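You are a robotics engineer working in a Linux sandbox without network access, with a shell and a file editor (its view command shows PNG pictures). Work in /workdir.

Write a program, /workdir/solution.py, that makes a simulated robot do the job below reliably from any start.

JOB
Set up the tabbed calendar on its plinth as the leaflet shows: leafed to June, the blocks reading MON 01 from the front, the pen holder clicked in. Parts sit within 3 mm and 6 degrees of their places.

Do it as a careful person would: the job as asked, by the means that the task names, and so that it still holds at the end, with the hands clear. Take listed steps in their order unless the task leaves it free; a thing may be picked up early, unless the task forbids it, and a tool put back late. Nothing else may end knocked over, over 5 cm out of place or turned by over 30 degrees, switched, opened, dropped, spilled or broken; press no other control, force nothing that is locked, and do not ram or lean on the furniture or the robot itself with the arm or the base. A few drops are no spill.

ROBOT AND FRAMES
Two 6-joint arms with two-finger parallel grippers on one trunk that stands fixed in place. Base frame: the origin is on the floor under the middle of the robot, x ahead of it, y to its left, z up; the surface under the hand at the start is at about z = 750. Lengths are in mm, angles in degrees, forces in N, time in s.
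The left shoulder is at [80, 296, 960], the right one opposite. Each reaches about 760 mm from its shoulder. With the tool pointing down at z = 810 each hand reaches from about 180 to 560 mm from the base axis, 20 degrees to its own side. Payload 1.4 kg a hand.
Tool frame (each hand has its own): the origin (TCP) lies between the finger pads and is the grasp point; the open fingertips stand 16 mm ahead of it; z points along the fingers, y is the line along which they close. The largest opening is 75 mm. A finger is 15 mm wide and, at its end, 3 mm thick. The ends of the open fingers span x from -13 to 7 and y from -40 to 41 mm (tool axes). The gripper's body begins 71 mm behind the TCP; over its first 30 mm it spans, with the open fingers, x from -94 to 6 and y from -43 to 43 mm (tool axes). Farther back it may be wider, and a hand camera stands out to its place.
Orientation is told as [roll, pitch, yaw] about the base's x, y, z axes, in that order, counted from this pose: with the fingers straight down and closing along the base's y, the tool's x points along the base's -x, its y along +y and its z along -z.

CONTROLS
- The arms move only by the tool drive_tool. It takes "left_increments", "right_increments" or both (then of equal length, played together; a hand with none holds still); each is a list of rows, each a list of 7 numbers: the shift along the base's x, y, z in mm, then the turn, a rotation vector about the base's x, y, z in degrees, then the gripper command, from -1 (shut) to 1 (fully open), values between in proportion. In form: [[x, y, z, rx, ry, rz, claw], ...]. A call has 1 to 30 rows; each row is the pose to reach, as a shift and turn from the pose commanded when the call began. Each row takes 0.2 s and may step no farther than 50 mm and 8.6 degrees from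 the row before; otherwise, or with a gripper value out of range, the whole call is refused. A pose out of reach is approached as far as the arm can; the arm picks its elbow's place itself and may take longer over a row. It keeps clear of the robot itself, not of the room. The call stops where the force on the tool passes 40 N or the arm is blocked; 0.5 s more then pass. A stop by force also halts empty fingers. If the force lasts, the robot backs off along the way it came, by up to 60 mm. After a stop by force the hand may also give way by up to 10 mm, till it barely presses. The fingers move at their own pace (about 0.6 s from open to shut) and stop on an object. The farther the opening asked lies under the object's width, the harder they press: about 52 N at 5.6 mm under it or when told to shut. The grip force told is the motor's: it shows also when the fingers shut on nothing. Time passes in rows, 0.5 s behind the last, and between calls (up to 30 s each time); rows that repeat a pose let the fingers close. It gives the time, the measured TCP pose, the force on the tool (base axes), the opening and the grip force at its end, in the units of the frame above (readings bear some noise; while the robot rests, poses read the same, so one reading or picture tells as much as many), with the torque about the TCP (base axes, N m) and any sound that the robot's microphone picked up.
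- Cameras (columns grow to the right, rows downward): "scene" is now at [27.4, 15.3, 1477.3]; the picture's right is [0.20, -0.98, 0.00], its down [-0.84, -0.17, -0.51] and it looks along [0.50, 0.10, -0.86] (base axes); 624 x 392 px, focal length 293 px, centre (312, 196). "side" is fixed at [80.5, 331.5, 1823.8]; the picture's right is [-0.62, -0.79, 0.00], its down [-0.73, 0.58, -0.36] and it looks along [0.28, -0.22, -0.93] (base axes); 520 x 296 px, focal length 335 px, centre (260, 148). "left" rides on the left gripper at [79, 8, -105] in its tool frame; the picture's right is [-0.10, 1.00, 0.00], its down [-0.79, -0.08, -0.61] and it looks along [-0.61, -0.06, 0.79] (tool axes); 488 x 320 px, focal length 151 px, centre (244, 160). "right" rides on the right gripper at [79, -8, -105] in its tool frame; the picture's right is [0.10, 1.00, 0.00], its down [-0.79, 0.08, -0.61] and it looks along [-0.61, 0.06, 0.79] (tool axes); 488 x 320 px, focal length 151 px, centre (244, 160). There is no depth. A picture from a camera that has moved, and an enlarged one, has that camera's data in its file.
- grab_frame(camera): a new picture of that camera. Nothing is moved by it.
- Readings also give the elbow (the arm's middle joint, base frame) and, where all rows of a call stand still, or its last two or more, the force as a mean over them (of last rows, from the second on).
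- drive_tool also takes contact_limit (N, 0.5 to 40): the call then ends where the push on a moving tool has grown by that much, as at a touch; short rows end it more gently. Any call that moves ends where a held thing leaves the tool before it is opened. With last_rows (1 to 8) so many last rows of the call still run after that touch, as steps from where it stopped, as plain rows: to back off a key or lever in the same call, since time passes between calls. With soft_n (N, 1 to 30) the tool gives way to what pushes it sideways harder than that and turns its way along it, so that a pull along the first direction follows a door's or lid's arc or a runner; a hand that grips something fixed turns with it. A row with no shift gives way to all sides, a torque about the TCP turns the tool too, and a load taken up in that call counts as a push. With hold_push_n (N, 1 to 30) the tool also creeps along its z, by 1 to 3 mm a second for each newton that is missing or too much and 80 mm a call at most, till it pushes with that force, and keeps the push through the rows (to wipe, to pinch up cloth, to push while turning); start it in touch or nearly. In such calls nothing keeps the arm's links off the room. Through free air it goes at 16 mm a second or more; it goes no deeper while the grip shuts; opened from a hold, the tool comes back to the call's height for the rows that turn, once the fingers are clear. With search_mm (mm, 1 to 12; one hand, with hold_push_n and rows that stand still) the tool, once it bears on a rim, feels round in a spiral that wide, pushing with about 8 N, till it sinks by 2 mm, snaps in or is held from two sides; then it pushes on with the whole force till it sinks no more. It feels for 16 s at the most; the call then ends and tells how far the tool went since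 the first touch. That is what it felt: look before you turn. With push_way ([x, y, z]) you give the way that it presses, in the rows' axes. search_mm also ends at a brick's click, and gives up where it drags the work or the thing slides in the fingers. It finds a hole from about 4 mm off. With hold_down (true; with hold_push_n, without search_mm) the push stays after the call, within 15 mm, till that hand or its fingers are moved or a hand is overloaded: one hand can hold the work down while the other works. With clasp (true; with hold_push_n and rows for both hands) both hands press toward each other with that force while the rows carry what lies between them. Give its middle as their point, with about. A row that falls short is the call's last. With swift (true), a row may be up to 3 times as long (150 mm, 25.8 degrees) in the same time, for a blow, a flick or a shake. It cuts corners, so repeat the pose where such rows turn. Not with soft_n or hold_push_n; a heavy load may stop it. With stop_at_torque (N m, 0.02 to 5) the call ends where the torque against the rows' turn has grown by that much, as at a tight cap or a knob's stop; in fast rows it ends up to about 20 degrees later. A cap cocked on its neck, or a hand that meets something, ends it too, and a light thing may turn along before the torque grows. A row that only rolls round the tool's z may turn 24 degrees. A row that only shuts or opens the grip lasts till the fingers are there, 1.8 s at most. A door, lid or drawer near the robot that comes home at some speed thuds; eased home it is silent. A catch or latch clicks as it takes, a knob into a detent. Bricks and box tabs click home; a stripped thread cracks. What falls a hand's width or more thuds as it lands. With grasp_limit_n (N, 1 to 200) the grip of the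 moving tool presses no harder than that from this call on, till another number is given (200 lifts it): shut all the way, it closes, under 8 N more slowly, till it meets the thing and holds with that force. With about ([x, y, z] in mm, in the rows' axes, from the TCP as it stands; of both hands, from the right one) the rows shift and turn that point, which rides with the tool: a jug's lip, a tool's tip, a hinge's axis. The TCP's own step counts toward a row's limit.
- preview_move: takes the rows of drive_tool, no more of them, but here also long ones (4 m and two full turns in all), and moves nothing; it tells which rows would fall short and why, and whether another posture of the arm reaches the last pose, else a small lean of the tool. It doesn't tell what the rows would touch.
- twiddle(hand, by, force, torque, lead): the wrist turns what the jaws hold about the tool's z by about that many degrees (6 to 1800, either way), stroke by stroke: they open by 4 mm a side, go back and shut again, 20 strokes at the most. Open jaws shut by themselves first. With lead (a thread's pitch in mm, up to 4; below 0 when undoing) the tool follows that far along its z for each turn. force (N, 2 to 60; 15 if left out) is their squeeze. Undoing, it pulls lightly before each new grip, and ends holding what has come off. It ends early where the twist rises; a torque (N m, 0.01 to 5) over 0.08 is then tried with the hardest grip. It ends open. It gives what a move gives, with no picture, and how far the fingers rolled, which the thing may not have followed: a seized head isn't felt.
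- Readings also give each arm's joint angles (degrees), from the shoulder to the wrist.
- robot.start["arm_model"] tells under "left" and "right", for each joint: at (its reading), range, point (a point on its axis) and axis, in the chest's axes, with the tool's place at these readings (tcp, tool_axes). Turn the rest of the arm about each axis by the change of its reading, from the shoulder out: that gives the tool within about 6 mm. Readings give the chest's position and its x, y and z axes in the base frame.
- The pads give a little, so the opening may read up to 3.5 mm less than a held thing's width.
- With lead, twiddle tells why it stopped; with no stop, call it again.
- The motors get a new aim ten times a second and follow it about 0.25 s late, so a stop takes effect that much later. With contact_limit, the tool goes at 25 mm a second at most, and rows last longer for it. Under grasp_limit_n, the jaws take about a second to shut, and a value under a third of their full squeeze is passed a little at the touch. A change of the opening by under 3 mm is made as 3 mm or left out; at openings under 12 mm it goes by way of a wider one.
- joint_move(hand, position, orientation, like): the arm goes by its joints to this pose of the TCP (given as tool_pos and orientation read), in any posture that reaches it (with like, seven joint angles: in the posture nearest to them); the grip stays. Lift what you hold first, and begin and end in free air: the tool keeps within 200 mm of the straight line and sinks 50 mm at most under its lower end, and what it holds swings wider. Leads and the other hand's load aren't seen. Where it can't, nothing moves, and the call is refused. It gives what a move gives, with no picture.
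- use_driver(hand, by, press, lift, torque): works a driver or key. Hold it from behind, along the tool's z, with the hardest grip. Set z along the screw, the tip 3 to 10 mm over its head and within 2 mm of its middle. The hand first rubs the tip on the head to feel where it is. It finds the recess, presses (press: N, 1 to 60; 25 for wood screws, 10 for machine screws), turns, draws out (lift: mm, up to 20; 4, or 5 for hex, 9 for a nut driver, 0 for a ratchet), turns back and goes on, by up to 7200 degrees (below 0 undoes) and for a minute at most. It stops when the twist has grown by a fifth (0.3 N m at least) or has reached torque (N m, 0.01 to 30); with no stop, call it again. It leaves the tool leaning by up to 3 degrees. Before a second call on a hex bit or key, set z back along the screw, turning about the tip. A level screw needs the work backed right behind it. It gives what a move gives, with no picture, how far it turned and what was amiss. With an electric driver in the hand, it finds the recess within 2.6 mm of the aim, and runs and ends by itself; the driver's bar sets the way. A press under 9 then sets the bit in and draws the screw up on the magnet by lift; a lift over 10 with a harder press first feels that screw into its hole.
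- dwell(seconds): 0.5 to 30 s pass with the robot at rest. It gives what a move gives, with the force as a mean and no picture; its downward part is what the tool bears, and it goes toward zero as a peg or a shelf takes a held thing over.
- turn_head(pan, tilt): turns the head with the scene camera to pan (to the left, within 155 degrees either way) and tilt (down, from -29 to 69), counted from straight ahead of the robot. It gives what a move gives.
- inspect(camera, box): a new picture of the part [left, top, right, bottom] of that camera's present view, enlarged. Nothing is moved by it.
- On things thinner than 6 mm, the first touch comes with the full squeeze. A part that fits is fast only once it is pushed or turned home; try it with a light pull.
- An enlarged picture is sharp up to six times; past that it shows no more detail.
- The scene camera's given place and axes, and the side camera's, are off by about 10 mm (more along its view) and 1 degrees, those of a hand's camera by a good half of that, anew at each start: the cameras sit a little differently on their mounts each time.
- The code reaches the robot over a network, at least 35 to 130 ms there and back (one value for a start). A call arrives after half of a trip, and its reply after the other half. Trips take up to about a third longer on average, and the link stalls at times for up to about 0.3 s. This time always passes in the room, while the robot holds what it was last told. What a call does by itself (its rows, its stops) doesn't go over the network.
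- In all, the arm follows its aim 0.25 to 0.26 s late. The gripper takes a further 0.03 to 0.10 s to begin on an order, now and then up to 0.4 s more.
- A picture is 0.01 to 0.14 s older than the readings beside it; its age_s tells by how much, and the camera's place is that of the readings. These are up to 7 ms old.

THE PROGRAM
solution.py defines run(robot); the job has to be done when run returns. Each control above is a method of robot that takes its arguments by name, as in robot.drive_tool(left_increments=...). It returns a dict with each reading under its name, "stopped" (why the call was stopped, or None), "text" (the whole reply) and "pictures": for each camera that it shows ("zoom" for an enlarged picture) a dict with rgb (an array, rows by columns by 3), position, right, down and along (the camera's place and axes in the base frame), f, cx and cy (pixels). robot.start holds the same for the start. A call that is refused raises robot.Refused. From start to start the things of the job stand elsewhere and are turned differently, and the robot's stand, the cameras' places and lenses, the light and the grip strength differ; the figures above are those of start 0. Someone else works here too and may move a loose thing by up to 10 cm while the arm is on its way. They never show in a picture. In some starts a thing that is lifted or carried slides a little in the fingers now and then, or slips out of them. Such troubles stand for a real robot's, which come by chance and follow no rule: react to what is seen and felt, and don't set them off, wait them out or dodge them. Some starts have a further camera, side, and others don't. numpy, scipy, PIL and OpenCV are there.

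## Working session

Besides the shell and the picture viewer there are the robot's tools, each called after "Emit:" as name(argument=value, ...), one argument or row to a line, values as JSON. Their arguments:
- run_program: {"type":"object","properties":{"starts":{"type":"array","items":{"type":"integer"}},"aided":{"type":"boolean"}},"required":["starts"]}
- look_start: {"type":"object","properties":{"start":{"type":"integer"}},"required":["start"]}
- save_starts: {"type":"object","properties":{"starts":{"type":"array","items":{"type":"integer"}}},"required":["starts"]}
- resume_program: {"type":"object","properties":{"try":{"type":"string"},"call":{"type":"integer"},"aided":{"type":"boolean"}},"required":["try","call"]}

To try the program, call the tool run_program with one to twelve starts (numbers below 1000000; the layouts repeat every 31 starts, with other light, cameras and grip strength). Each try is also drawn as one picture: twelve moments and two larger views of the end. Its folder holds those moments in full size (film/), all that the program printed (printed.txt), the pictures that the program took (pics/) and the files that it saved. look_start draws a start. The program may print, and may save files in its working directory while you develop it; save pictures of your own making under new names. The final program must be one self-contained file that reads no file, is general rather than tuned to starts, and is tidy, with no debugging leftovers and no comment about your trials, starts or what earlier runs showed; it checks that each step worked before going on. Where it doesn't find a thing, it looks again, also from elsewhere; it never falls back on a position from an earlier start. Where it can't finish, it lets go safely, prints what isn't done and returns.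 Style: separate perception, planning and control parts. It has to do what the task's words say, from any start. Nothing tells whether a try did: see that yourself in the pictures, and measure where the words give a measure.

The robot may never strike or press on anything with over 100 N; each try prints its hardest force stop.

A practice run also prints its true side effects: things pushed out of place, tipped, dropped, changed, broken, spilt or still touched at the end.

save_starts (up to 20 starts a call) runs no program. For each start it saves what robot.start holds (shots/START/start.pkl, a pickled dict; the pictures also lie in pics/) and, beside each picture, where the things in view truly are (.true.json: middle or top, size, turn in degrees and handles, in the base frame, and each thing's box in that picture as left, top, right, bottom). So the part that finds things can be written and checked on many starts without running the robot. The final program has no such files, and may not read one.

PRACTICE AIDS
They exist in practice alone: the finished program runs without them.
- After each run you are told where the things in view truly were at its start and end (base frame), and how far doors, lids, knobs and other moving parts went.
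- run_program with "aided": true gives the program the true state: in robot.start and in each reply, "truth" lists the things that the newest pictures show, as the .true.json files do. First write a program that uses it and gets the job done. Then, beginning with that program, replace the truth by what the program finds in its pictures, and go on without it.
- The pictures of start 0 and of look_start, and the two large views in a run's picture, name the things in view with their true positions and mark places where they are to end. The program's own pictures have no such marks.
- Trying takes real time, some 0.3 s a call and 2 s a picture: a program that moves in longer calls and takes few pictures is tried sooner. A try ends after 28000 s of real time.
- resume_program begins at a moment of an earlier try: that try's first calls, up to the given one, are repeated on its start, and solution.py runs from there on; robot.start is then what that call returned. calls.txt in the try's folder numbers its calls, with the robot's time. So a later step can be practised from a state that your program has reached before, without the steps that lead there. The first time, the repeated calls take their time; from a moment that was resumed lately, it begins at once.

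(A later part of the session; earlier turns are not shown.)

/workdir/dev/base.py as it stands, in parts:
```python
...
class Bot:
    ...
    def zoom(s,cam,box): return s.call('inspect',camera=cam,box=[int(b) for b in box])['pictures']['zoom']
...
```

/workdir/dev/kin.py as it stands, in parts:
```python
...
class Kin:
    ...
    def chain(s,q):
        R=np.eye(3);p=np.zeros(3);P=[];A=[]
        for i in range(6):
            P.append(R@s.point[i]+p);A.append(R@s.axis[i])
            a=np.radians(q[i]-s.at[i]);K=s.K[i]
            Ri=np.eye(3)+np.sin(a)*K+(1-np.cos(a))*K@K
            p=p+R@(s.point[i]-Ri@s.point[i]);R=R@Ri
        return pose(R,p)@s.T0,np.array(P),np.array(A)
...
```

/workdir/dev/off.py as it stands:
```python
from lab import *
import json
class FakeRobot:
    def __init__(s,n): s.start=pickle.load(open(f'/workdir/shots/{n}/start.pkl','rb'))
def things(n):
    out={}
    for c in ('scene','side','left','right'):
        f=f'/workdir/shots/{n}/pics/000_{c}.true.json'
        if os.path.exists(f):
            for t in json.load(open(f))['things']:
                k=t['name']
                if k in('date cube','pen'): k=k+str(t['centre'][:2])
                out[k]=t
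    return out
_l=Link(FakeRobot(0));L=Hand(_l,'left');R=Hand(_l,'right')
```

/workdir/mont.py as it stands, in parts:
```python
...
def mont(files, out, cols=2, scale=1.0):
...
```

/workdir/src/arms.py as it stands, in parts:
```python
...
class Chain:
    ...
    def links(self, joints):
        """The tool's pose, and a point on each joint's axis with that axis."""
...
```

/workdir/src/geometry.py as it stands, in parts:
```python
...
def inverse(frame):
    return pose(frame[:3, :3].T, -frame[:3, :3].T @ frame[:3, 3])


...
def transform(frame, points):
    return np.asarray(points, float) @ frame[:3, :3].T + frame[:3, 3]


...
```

View /tmp/a.png

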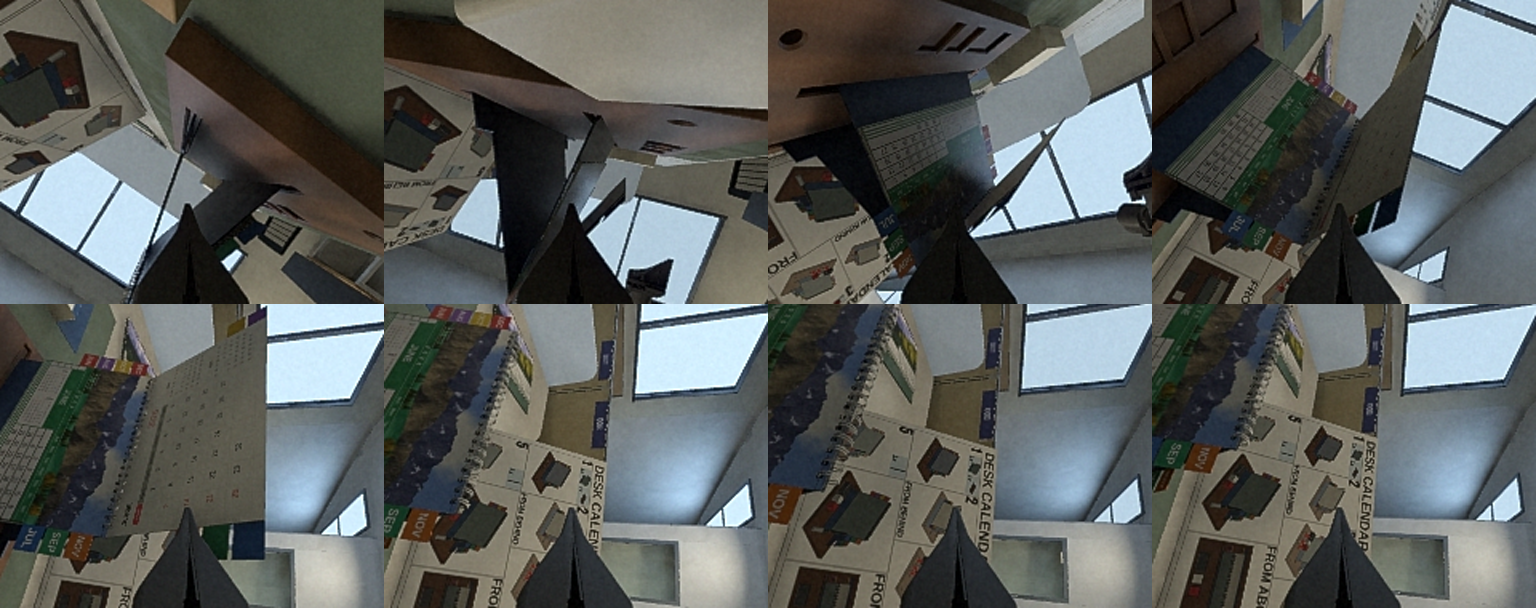

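```bash
cd /workdir && cat > /tmp/t.py <<'E'
from off import *
for h in (L,R):
    q=np.array([0,20,100,60,90,0.]);T,p,a=h.chain.links(q)
    print(h.name,T[:3,3]);print(transform(inverse(T),p));print((a@T[:3,:3]).round(2))
E
./py /tmp/t.py; python3 - <<'E'
import cv2,glob,sys
sys.path.insert(0,'/workdir');from mont import mont
a=cv2.imread(sorted(glob.glob('/workdir/runs/020_start1/pics/*zoom.png'))[-1])[20:270,370:624]
b=cv2.imread(sorted(glob.glob('/workdir/runs/018_start1/pics/*zoom.png'))[2])[20:270,0:254]
c=cv2.imread(sorted(glob.glob('/workdir/runs/018_start1/pics/*zoom.png'))[2])[70:320,370:624]
mont([a,b,c],'/tmp/a.png',3,2)
E
```

```text
left [368.6 300.1 897.1]
[[ 308.4    0.   -21.8]
 [ 288.5   -0.   -62.7]
 [ 198.2   -0.  -310.8]
 [ -44.     0.  -240.3]
 [ -83.5    0.  -166.3]
 [ -44.     0.  -131. ]]
[[-0.  0.  1.]
 [ 0.  1. -0.]
 [ 0.  1. -0.]
 [ 0.  1. -0.]
 [-1.  0.  0.]
 [ 0.  0. -1.]]
right [ 368.5 -299.9  897.1]
[[ 308.4    0.   -21.8]
 [ 288.4    0.   -62.7]
 [ 198.1    0.1 -310.8]
 [ -44.     0.  -240.3]
 [ -83.5    0.1 -166.3]
 [ -44.     0.1 -131. ]]
[[ 0.  0. -1.]
 [ 0.  1.  0.]
 [ 0.  1.  0.]
 [ 0.  1.  0.]
 [ 1. -0. -0.]
 [-0. -0.  1.]]
```

View /tmp/a.png

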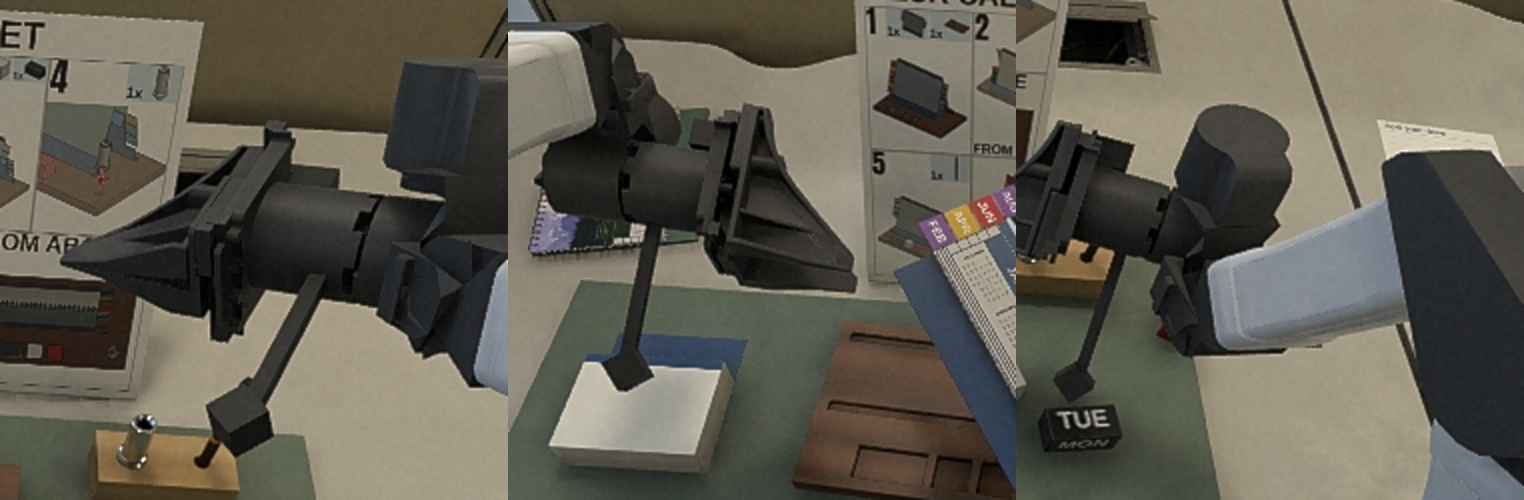

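```bash
cd /workdir && ls -la . src dev && wc -l src/*.py dev/*.py && cat src/geometry.py
```

```text
.:
total 56
drwxr-xr-x  8 agent agent 4096 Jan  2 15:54 .
drwxr-xr-x 22 root  root  4096 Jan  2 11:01 ..
-rwxr-xr-x  1 agent agent  302 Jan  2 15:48 dbg
drwxr-xr-x  3 agent agent 4096 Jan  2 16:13 dev
-rw-r--r--  1 agent agent  622 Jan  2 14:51 mont.py
drwxr-xr-x  2 agent agent 4096 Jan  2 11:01 pics
-rwxr-xr-x  1 agent agent   96 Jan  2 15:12 py
drwxr-xr-x 27 agent agent 4096 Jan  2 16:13 runs
drwxr-xr-x 22 agent agent 4096 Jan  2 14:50 shots
-rwxr-xr-x  1 agent agent  356 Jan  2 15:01 show
-rw-r--r--  1 agent agent 1146 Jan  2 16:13 solution.py
drwxr-xr-x  3 agent agent 4096 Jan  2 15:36 src
drwxr-xr-x  3 agent agent 4096 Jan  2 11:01 start0

dev:
total 44
drwxr-xr-x 3 agent agent 4096 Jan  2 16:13 .
drwxr-xr-x 8 agent agent 4096 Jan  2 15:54 ..
drwxr-xr-x 2 agent agent 4096 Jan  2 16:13 __pycache__
-rw-r--r-- 1 agent agent 4111 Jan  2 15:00 base.py
-rw-r--r-- 1 agent agent 1034 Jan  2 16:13 grips.py
-rw-r--r-- 1 agent agent 2519 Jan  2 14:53 kin.py
-rw-r--r-- 1 agent agent 3190 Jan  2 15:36 lab.py
-rw-r--r-- 1 agent agent 1277 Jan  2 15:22 mdl0.py
-rw-r--r-- 1 agent agent  538 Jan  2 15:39 off.py
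-rw-r--r-- 1 agent agent 3573 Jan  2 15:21 util.py

src:
total 56
drwxr-xr-x 3 agent agent  4096 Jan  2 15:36 .
drwxr-xr-x 8 agent agent  4096 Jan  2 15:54 ..
drwxr-xr-x 2 agent agent  4096 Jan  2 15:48 __pycache__
-rw-r--r-- 1 agent agent 11558 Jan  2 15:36 arms.py
-rw-r--r-- 1 agent agent  2646 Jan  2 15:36 eyes.py
-rw-r--r-- 1 agent agent  2654 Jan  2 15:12 geometry.py
-rw-r--r-- 1 agent agent  4911 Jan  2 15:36 parts.py
-rw-r--r-- 1 agent agent 13291 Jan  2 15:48 vision.py
  249 src/arms.py
   62 src/eyes.py
  114 src/geometry.py
  110 src/parts.py
  271 src/vision.py
   77 dev/base.py
   21 dev/grips.py
   53 dev/kin.py
   48 dev/lab.py
   21 dev/mdl0.py
   15 dev/off.py
   56 dev/util.py
 1097 total
# ======================================================================
# Geometry: poses are 4 x 4 matrices, lengths are mm, angles are degrees
# ======================================================================
import itertools

import cv2
import numpy as np
from scipy.spatial.transform import Rotation

X, Y, Z = np.eye(3)
TOOL_DOWN = np.diag([-1.0, 1.0, -1.0])


def unit(v):
    v = np.asarray(v, float)
    return v / np.maximum(np.linalg.norm(v, axis=-1, keepdims=True), 1e-12)


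def length(v):
    return float(np.linalg.norm(v))


def wrap(angle, period=360.0):
    return (angle + period / 2) % period - period / 2


def turn(rotvec):
    return Rotation.from_rotvec(np.radians(rotvec)).as_matrix()


def rx(angle):
    return turn(angle * X)


def ry(angle):
    return turn(angle * Y)


def rz(angle):
    return turn(angle * Z)


def rotvec_of(rotation):
    return np.degrees(Rotation.from_matrix(rotation[:3, :3]).as_rotvec())


def angle_between(a, b):
    return float(np.degrees(np.arccos(np.clip(unit(a) @ unit(b), -1, 1))))


def nearest_rotation(matrix):
    u, _, v = np.linalg.svd(matrix)
    return u @ v


def axes_from(z, y):
    """The rotation with this z axis whose y axis lies nearest to y."""
    z = unit(z)
    y = unit(y - z * (z @ y))
    return np.column_stack([np.cross(y, z), y, z])


def pose(rotation=None, position=(0, 0, 0)):
    result = np.eye(4)
    if rotation is not None:
        result[:3, :3] = rotation[:3, :3]
    result[:3, 3] = position
    return result


def offset(x=0.0, y=0.0, z=0.0):
    return pose(None, (x, y, z))


def inverse(frame):
    return pose(frame[:3, :3].T, -frame[:3, :3].T @ frame[:3, 3])


def place_of(frame):
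    return frame[:3, 3].copy()


def yaw_of(frame):
    return float(np.degrees(np.arctan2(frame[1, 0], frame[0, 0])))


def tilt_of(frame):
    return angle_between(frame[:3, 2], Z)


def transform(frame, points):
    return np.asarray(points, float) @ frame[:3, :3].T + frame[:3, 3]


def shifted(frame, shift):
    return pose(frame, frame[:3, 3] + shift)


def turned_about(frame, rotation, centre):
    return pose(rotation @ frame[:3, :3], centre + rotation @ (frame[:3, 3] - centre))


def nudged(frame, step):
    """The frame after a shift and a turn about its own origin, both in the outer axes."""
    return pose(turn(step[3:6]) @ frame[:3, :3], frame[:3, 3] + step[:3])


def difference(goal, start):
    """The step for which nudged(start, step) is goal."""
    return np.r_[goal[:3, 3] - start[:3, 3], rotvec_of(goal[:3, :3] @ start[:3, :3].T)]


def box_corners(low, high):
    return np.array(list(itertools.product(*zip(low, high))), float)
```

```bash
cd /workdir && cat src/vision.py src/parts.py
```

```text
from geometry import *
# ======================================================================
# Perception, general part: pictures, and fitting edge models to them
# ======================================================================
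PLAIN = np.zeros(3)
LIGHTER = np.ones(3) / np.sqrt(3)
DARKER = -LIGHTER


class View:
    """A picture together with the camera that took it."""

    def __init__(self, picture, camera):
        self.rgb = np.asarray(picture["rgb"], np.float32)[..., :3]
        self.size = np.array(self.rgb.shape[1::-1])
        self.focal = picture["f"]
        self.centre = np.array([picture["cx"], picture["cy"]])
        self.camera = camera
        self.smooth = cv2.GaussianBlur(self.rgb, (0, 0), 0.7)
        self.free = np.ones(self.rgb.shape[:2], np.uint8)

    @property
    def eye(self):
        return self.camera[:3, 3]

    def project(self, points):
        local = (np.asarray(points, float) - self.eye) @ self.camera[:3, :3]
        return local[..., :2] / np.maximum(local[..., 2:], 1.0) * self.focal + self.centre

    def rays(self, pixels):
        flat = (np.asarray(pixels, float) - self.centre) / self.focal
        return np.concatenate([flat, np.ones_like(flat[..., :1])], -1) @ self.camera[:3, :3].T

    def on_level(self, pixels, height):
        rays = self.rays(pixels)
        return self.eye + rays * (height - self.eye[2]) / np.minimum(rays[..., 2:], -1e-3)

    def scale_at(self, point):
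        """Pixels per mm at this point."""
        return self.focal / max((point - self.eye) @ self.camera[:3, 2], 20.0)

    def read(self, image, pixels):
        """The image's values at any array of pixel places."""
        flat = np.clip(pixels, -9, 9999).reshape(-1, 2).astype(np.float32) - 0.5
        padded = np.pad(flat, ((0, 512 - len(flat) % 512), (0, 0))).reshape(-1, 512, 2)
        values = cv2.remap(image, padded, None, cv2.INTER_LINEAR, borderMode=cv2.BORDER_REPLICATE)
        values = values.reshape(-1, *image.shape[2:])[:len(flat)]
        return values.reshape(*pixels.shape[:-1], *image.shape[2:])

    def colours(self, points):
        return self.read(self.smooth, self.project(points))

    def shows(self, pixels, border=2):
        inside = ((pixels > border) & (pixels < self.size - border)).all(-1)
        return inside & (self.read(self.free, pixels) > 0)

    def hide(self, points, margin=3):
        """Marks the outline of a convex body as blocking the view."""
        hull = cv2.convexHull(np.clip(self.project(points), -9999, 9999).astype(np.int32))
        cv2.fillConvexPoly(self.free, hull, 0)
        cv2.polylines(self.free, [hull], True, 0, 2 * int(margin) + 1)


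class Edges:
    """The edges of a part, in its own frame, cut into short straight pieces.

    A piece shows while the camera lies ahead of both of its two facings. It is looked for as
    a rise of its tint (a colour mix) in the direction of its side, or as any change of colour
    if its tint is PLAIN.
    """

    def __init__(self, piece=10.0):
        self.piece = piece
        self.table = np.zeros((0, 6, 3))

    @property
    def ends(self):
        return self.table[:, :2]

    def line(self, a, b, facings, side, tint, trim=0.8):
        a, b = np.array(a, float), np.array(b, float)
        along = unit(b - a)
        count = max(1, round(length(b - a) / self.piece + 0.01))
        knots = np.linspace(a + trim * along, b - trim * along, count + 1)
        rest = np.tile(np.array([*unit(facings), side, tint], float), (count, 1, 1))
        self.table = np.r_[self.table, np.concatenate([knots[:-1, None], knots[1:, None], rest], 1)]
        return self

    def rim(self, points, normal, inward, tint, trim=0.8):
        """The border of a flat face with this normal."""
            self.line(a, b, (normal, normal), inward, tint, trim)
        return self

    def box(self, low, high, tint, crease=PLAIN):
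        """A box, whose outline has this tint; crease is that of a side as against the top."""
        bounds = np.array([low, high], float)
        for axis in range(3):
            i, j = sorted({0, 1, 2} - {axis})
            for side_i, side_j in itertools.product((0, 1), repeat=2):
                ends = bounds.copy()
                ends[:, i], ends[:, j] = bounds[side_i, i], bounds[side_j, j]
                first, second = np.eye(3)[[i, j]] * [[2 * side_i - 1], [2 * side_j - 1]]
                self.line(*ends, (first, -second), -second, tint)
                self.line(*ends, (-first, second), -first, tint)
                self.line(*ends, (first, second), -second, crease if j == 2 else PLAIN)
        return self

    def ring(self, centre, radius, tint, count=16):
        angles = np.linspace(0, 2 * np.pi, count + 1)
        spokes = np.c_[np.cos(angles), np.sin(angles), 0 * angles]
        points = centre + spokes * radius * 2 / (1 + np.cos(np.pi / count))
            self.line(a, b, (Z, Z), unit(centre - (a + b) / 2), tint, trim=0)
        return self

    def add(self, other, frame):
        table = other.table.copy()
        table[:, :5] = table[:, :5] @ frame[:3, :3].T
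        table[:, :2] += frame[:3, 3]
        self.table = np.r_[self.table, table]
        return self

    def seen_from(self, eye):
        """The ends, sides and tints of the pieces that show from this place."""
        facing = (self.table[:, 2:4] * unit(eye - self.ends.mean(1))[:, None]).sum(-1)
        shown = self.table[facing.min(1) > 0.02]
        return shown[:, :2], shown[:, 4], shown[:, 5]


def edge_pieces(view, model, frame):
    """Where the model's visible pieces lie: ends in space and in the picture, normals, tints."""
    ends, sides, tints = model.seen_from(transform(inverse(frame), view.eye))
    ends, sides = transform(frame, ends), sides @ frame[:3, :3].T
    pixels = view.project(ends)
    along = pixels[:, 1] - pixels[:, 0]
    normals = unit(along[:, ::-1] * [1, -1])
    toward = view.project(ends.mean(1) + sides) - view.project(ends.mean(1))
    normals *= np.where((normals * toward).sum(-1) < 0, -1, 1)[:, None]
    keep = view.shows(pixels).all(1) & (np.linalg.norm(along, axis=-1) > 1.5)
    return ends[keep], pixels[keep], normals[keep], tints[keep]


def edge_strength(rise, level, tints):
    """How much like the wanted edge each colour step is, for its brightness."""
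    tinted = np.abs(tints).sum(-1) > 0
    strength = np.where(tinted, np.maximum((rise * tints).sum(-1), 0), np.linalg.norm(rise, axis=-1))
    return strength, strength / (level + 25)


def find_edges(view, model, frame, reach):
    """For each visible piece, the edge found within reach (mm) to its sides.

    Gives the pieces' middles, the pixels found, the edges' normals and their clearness (0 to 1).
    """
    ends, pixels, normals, tints = edge_pieces(view, model, frame)
    middles = ends.mean(1)
    if not len(ends):
        return middles, pixels[:, 0], normals, np.zeros(0)
    depth = np.maximum((middles - view.eye) @ view.camera[:3, 2], 20)
    span = np.clip(reach * view.focal / depth, 2.0, 70.0)
    steps = np.arange(-int(span.max()) - 3, int(span.max()) + 3.1, 0.5)
    share = np.linspace(0.08, 0.92, 6)[None, :, None]
    base = pixels[:, :1] * (1 - share) + pixels[:, 1:] * share
    probes = base[:, :, None] + steps[:, None] * normals[:, None, None]
    profile = view.read(view.smooth, probes).mean(1)
    rise = profile[:, 4:] - profile[:, :-4]
    steps = steps[2:-2]
    strength, contrast = edge_strength(rise, profile[:, 2:-2].mean(-1), tints[:, None])
    peaks = np.zeros_like(strength, bool)
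    peaks[:, 1:-1] = (strength[:, 1:-1] >= strength[:, :-2]) & (strength[:, 1:-1] > strength[:, 2:])
    peaks &= (np.abs(steps) <= span[:, None]) & view.shows(probes[:, 2, 2:-2])
    clear = contrast / (contrast + 0.15) * peaks
    best = np.clip((clear * np.exp(-0.7 * (steps / span[:, None]) ** 2)).argmax(1), 1, len(steps) - 2)
    rows = np.arange(len(best))
    before, at, after = (strength[rows, best + k] for k in (-1, 0, 1))
    fraction = np.clip(0.5 * (after - before) / np.maximum(2 * at - before - after, 1e-6), -0.5, 0.5)
    found = view.project(middles) + (steps[best] + 0.5 * fraction)[:, None] * normals
    return middles, found, normals, np.clip((clear[rows, best] - 0.15) / 0.4, 0, 1)


class Fit:
    """A fitted pose, the share and the number of pieces that lie on edges, and its spread."""

    def __init__(self, frame, support, count, spread):
        self.frame, self.support, self.count, self.spread = frame, support, count, spread


def fit_edges(views, model, guess, doubt, reaches=(4, 2.5, 1.5, 1), start=None):
    """Moves a model from its guessed pose onto the edges in the views.

    doubt tells how far the guess may be off: three shifts and three turns, in the outer axes.
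    """
    prior = np.diag(1 / np.square(np.asarray(doubt, float)))
    frame = guess if start is None else start
    normal, support, count = prior, 0.0, 0
    for reach in reaches:
        found = [find_edges(view, model, frame, reach) for view in views]
        local = [transform(inverse(frame), each[0]) for each in found]
        for _ in range(4):
            normal, pull, near = prior.copy(), prior @ difference(guess, frame), []
            for view, points, (_, pixels, normals, clear) in zip(views, local, found):
                points = transform(frame, points)
                depth = np.maximum((points - view.eye) @ view.camera[:3, 2], 20)
                at = view.project(points)
                lean = -((at - view.centre) * normals).sum(-1, keepdims=True) / view.focal
                slope = np.c_[normals, lean] @ view.camera[:3, :3].T * (view.focal / depth)[:, None]
                slope = np.c_[slope, np.radians(np.cross(points - frame[:3, 3], slope))]
                miss = ((pixels - at) * normals).sum(-1)
                noise = np.hypot(0.5, 0.15 * view.focal / depth)
                width = np.maximum(noise, 0.3 * reach * view.focal / depth)
                weight = clear / (1 + (miss / width) ** 2) ** 2 / noise ** 2
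                normal += slope.T @ (slope * weight[:, None])
                pull += slope.T @ (miss * weight)
                near.append((np.abs(miss) < 1.6 * noise) * np.minimum(2 * clear, 1))
            frame = nudged(frame, np.linalg.solve(normal, pull))
        near = np.concatenate(near)
        support, count = (float(near.mean()) if len(near) else 0.0), int(near.sum())
    return Fit(frame, support, count, np.sqrt(np.diag(np.linalg.inv(normal))))


def rank_poses(view, model, frames, blur):
    """A score for each of many similar poses: how well the model's edges lie on edges there."""
    frames = np.asarray(frames)
    ends, sides, tints = model.seen_from(transform(inverse(frames[0]), view.eye))
    if not len(ends):
        return np.zeros(len(frames))
    sigma = float(np.clip(blur * view.scale_at(transform(frames[0], ends.mean((0, 1)))), 0.7, 25))
    image = cv2.GaussianBlur(view.rgb, (0, 0), sigma)
    middles = ends.mean(1)
    points = np.concatenate([middles, middles + unit(ends[:, 1] - ends[:, 0]), middles + sides])
    pixels = view.project(points @ frames[:, :3, :3].transpose(0, 2, 1) + frames[:, None, :3, 3])
    centres, ahead, aside = np.split(pixels, 3, axis=1)
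    normals = unit((ahead - centres)[..., ::-1] * [1, -1])
    normals *= np.sign((normals * (aside - centres)).sum(-1, keepdims=True))
    inner, outer = (view.read(image, centres + side * 1.3 * sigma * normals) for side in (1, -1))
    _, contrast = edge_strength(inner - outer, (inner + outer).mean(-1) / 2, tints)
    return np.where(view.shows(centres), contrast / (contrast + 0.2), 0.15).mean(1)


def search_pose(view, model, guess, doubt, size, seed):
    """Narrows a cloud of poses round the guess down on those that suit the picture best."""
    chance = np.random.default_rng(seed)
    doubt = np.asarray(doubt, float)
    mean, spread = np.zeros(6), np.eye(6)
    lever = np.repeat([1.0, np.radians(size)], 3) * doubt
    for _ in range(8):
        draws = chance.multivariate_normal(mean, spread, 300)
        draws[0] = mean
        frames = np.tile(guess, (len(draws), 1, 1))
        frames[:, :3, :3] = turn(draws[:, 3:] * doubt[3:]) @ guess[:3, :3]
        frames[:, :3, 3] += draws[:, :3] * doubt[:3]
        across = np.linalg.eigvalsh(spread * np.outer(lever, lever))[-2]
        blur = np.clip(0.4 * np.sqrt(across), 0.02 * size, 0.08 * size + 1)
        scores = rank_poses(view, model, frames, blur) - 0.001 * (draws ** 2).sum(1)
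        best = draws[np.argsort(-scores)[:20]]
        mean, spread = best[:10].mean(0), 0.85 * np.cov(best.T) + 0.15 * spread
    return nudged(guess, mean * doubt)


def locate(view, model, guess, doubt, enough=0.7):
    """The model's pose in one picture; searches widely if the nearest fit is not good enough."""
    size = length(model.ends.std((0, 1)))
    best = fit_edges([view], model, guess, doubt)
    for seed in range(4):
        if best.support >= enough + 0.1 * (seed == 0):
            break
        start = search_pose(view, model, guess, doubt, size, seed)
        fit = fit_edges([view], model, guess, doubt, start=start)
        best = max(best, fit, key=lambda each: each.count * each.support)
    return best
from vision import *
# ======================================================================
# The parts: their sizes, and edge models of them
# ======================================================================
PAD_TOP = 755.0
PLINTH_TOP = 773.0

# Plinth frame: origin in the middle of its top, x to its right, y to its back.
PLINTH_LOW, PLINTH_HIGH = np.array([-162.5, -90, -18]), np.array([162.5, 90, 0])
RECESS_DEPTH = 5.0
GROOVES = np.array([[-17.6, -8.1, 0], [-17.6, 72.0, 0]])
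GROOVE_SIZE = np.array([268.8, 11.6])
POCKETS = {"weekday": np.array([-79.6, -62.4, 0]), "white": np.array([-22.7, -62.4, 0]),
           "red": np.array([18.3, -62.4, 0])}
HOLE = np.array([134.1, -53.4, 0])

# Block frames: origin in the middle, z up; the weekday block reads MON from -y.
BLOCK_SIZES = {"weekday": np.array([62.0, 30, 30]), "white": np.full(3, 30.0), "red": np.full(3, 30.0)}

# Calendar frame: origin in the middle of the ring axis, x to the right, y from foot to rings,
# z out of the front page.
HALF_WIDTH, FOOT, PAGE_FOOT = 109.0, -171.4, -138.5
TAB_END, TAB_PITCH, TAB_HEIGHT = 133.0, 21.43, 20.1
EAR_END, EAR_TOP = 128.5, -144.5
FRONT_FACE, BACK_FACE = -1.8, -7.0
HINGE, SPREAD = np.array([0, -8, -4.4]), 28.0
TAB_COLOURS = np.array([[48, 98, 175], [118, 68, 160], [52, 142, 92],
                        [205, 168, 42], [215, 105, 52], [178, 48, 55]], float)

WOOD_TINT = unit([1, -1, 0])
BOARD_TINT = unit([-1, -0.2, 1.2])


def chroma(colour):
    return unit(colour - np.mean(colour, -1, keepdims=True))


def add_recess(edges, centre, size):
    """The rim of a rectangular recess, and the foot of each wall that can be seen."""
    corners = centre + np.array([[-1, -1, 0], [1, -1, 0], [1, 1, 0], [-1, 1, 0]]) * np.r_[size, 0] / 2
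    for k, wall in enumerate((Y, -X, -Y, X)):
        a, b = corners[k], corners[(k + 1) % 4]
        sunk = 2.2 * wall - 4.7 * Z
        edges.line(a, b, (Z, wall), wall - Z, DARKER, trim=1.5)
        edges.line(a, b, (Z, -wall), wall, DARKER, trim=1.5)
        edges.line(a + sunk, b + sunk, (wall - 0.15 * Z, (size[1 - k % 2] - 2) * Z - 5 * wall), Z, DARKER, trim=2.5)


def plinth_edges():
    edges = Edges(14).box(PLINTH_LOW, PLINTH_HIGH, WOOD_TINT, crease=DARKER)
    for groove in GROOVES:
        add_recess(edges, groove, GROOVE_SIZE)
    for name, pocket in POCKETS.items():
        add_recess(edges, pocket, BLOCK_SIZES[name][:2] + [3.5, 4.2])
    return edges.ring(HOLE - 0.8 * Z, 5.5, DARKER, count=10)


def tab_corners(month):
    """The corners of a month's tab (January is 0) while its leaf lies on the front board."""
    side = 1 - 2 * (month % 2)
    low = PAGE_FOOT + month // 2 * TAB_PITCH
    corners = np.array([[HALF_WIDTH, low, 0], [TAB_END, low, 0],
                        [TAB_END, low + TAB_HEIGHT, 0], [HALF_WIDTH, low + TAB_HEIGHT, 0]]) * [side, 1, 1]
    corners[:, 2] = 1 + (3.7 - 0.42 * month) * corners[:, 1] / PAGE_FOOT
    return corners


def calendar_edges(first_month=0):
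    """The front of the calendar, with the leaves from this month on."""
    edges = Edges(15)
    span = np.array([-X, X]) * HALF_WIDTH
    edges.line(*span + [0, FOOT, FRONT_FACE], (Z, Y), Y, BOARD_TINT)
    edges.line(*span + [0, FOOT, FRONT_FACE], (Z, -Y), Y, BOARD_TINT)
    if first_month == 0:
        edges.rim(span + Z, Z, -Y, LIGHTER)
        edges.rim(span + [0, -74.7, 3.0], Z, Y, LIGHTER)
        edges.rim([[-100, -99.6, 3.7], [-3, -99.6, 3.7]], Z, -Y, LIGHTER)
        edges.rim([[1, -86.0, 3.3], [105, -86.0, 3.3]], Z, -Y, LIGHTER)
    for month in range(first_month, 12):
        corners = tab_corners(month)
        for k in range(4):
            a, b = corners[k], corners[(k + 1) % 4]
            edges.rim([a, b], Z, unit(corners.mean(0) - (a + b) / 2), chroma(TAB_COLOURS[month % 6]))
    return edges


# Tool frame. The outline of the finger on the +y side, with y counted from its pad.
FINGER_INNER = np.array([[-10.3, 0.8, 13.8], [-18.0, 0.8, 5.8], [-24.5, 0.8, -3.2],
                         [-31.6, 0.8, -15.2], [-39.3, 0.8, -27.2], [-43.0, 0.8, -33.2]])
FINGER_OUTER = np.array([[4.4, 2.5, 14.8], [4.4, 4.0, 6.8], [4.3, 5.9, -3.2], [4.6, 7.5, -13.2],
                         [4.9, 11.5, -23.2], [4.8, 15.8, -33.2], [4.7, 20.1, -43.2]])
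FINGER_HULL = np.array([[5, 0, 16], [-11, 0, 16], [5, 3, 16], [5, 8, -13], [5, 28, -60],
                        [5, 0, -60], [-25, 0, -3], [-60, 0, -58], [-60, 28, -60]], float)
FINGERTIP = np.array([-3.0, 0, 16])


def finger_points(points, side, opening):
    return (points + [0, opening / 2, 0]) * [1, side, 1]


def finger_edges(opening):
    edges = Edges(6)
    for side in (1, -1):
        edges.rim(finger_points(FINGER_INNER, side, opening), [3, 0, -4], side * Y, DARKER, trim=0.3)
        edges.rim(finger_points(FINGER_OUTER, side, opening), [3, 0, -4], -side * Y, DARKER, trim=0.3)
    return edges


PLINTH_EDGES = plinth_edges()
CALENDAR_EDGES = calendar_edges()
```

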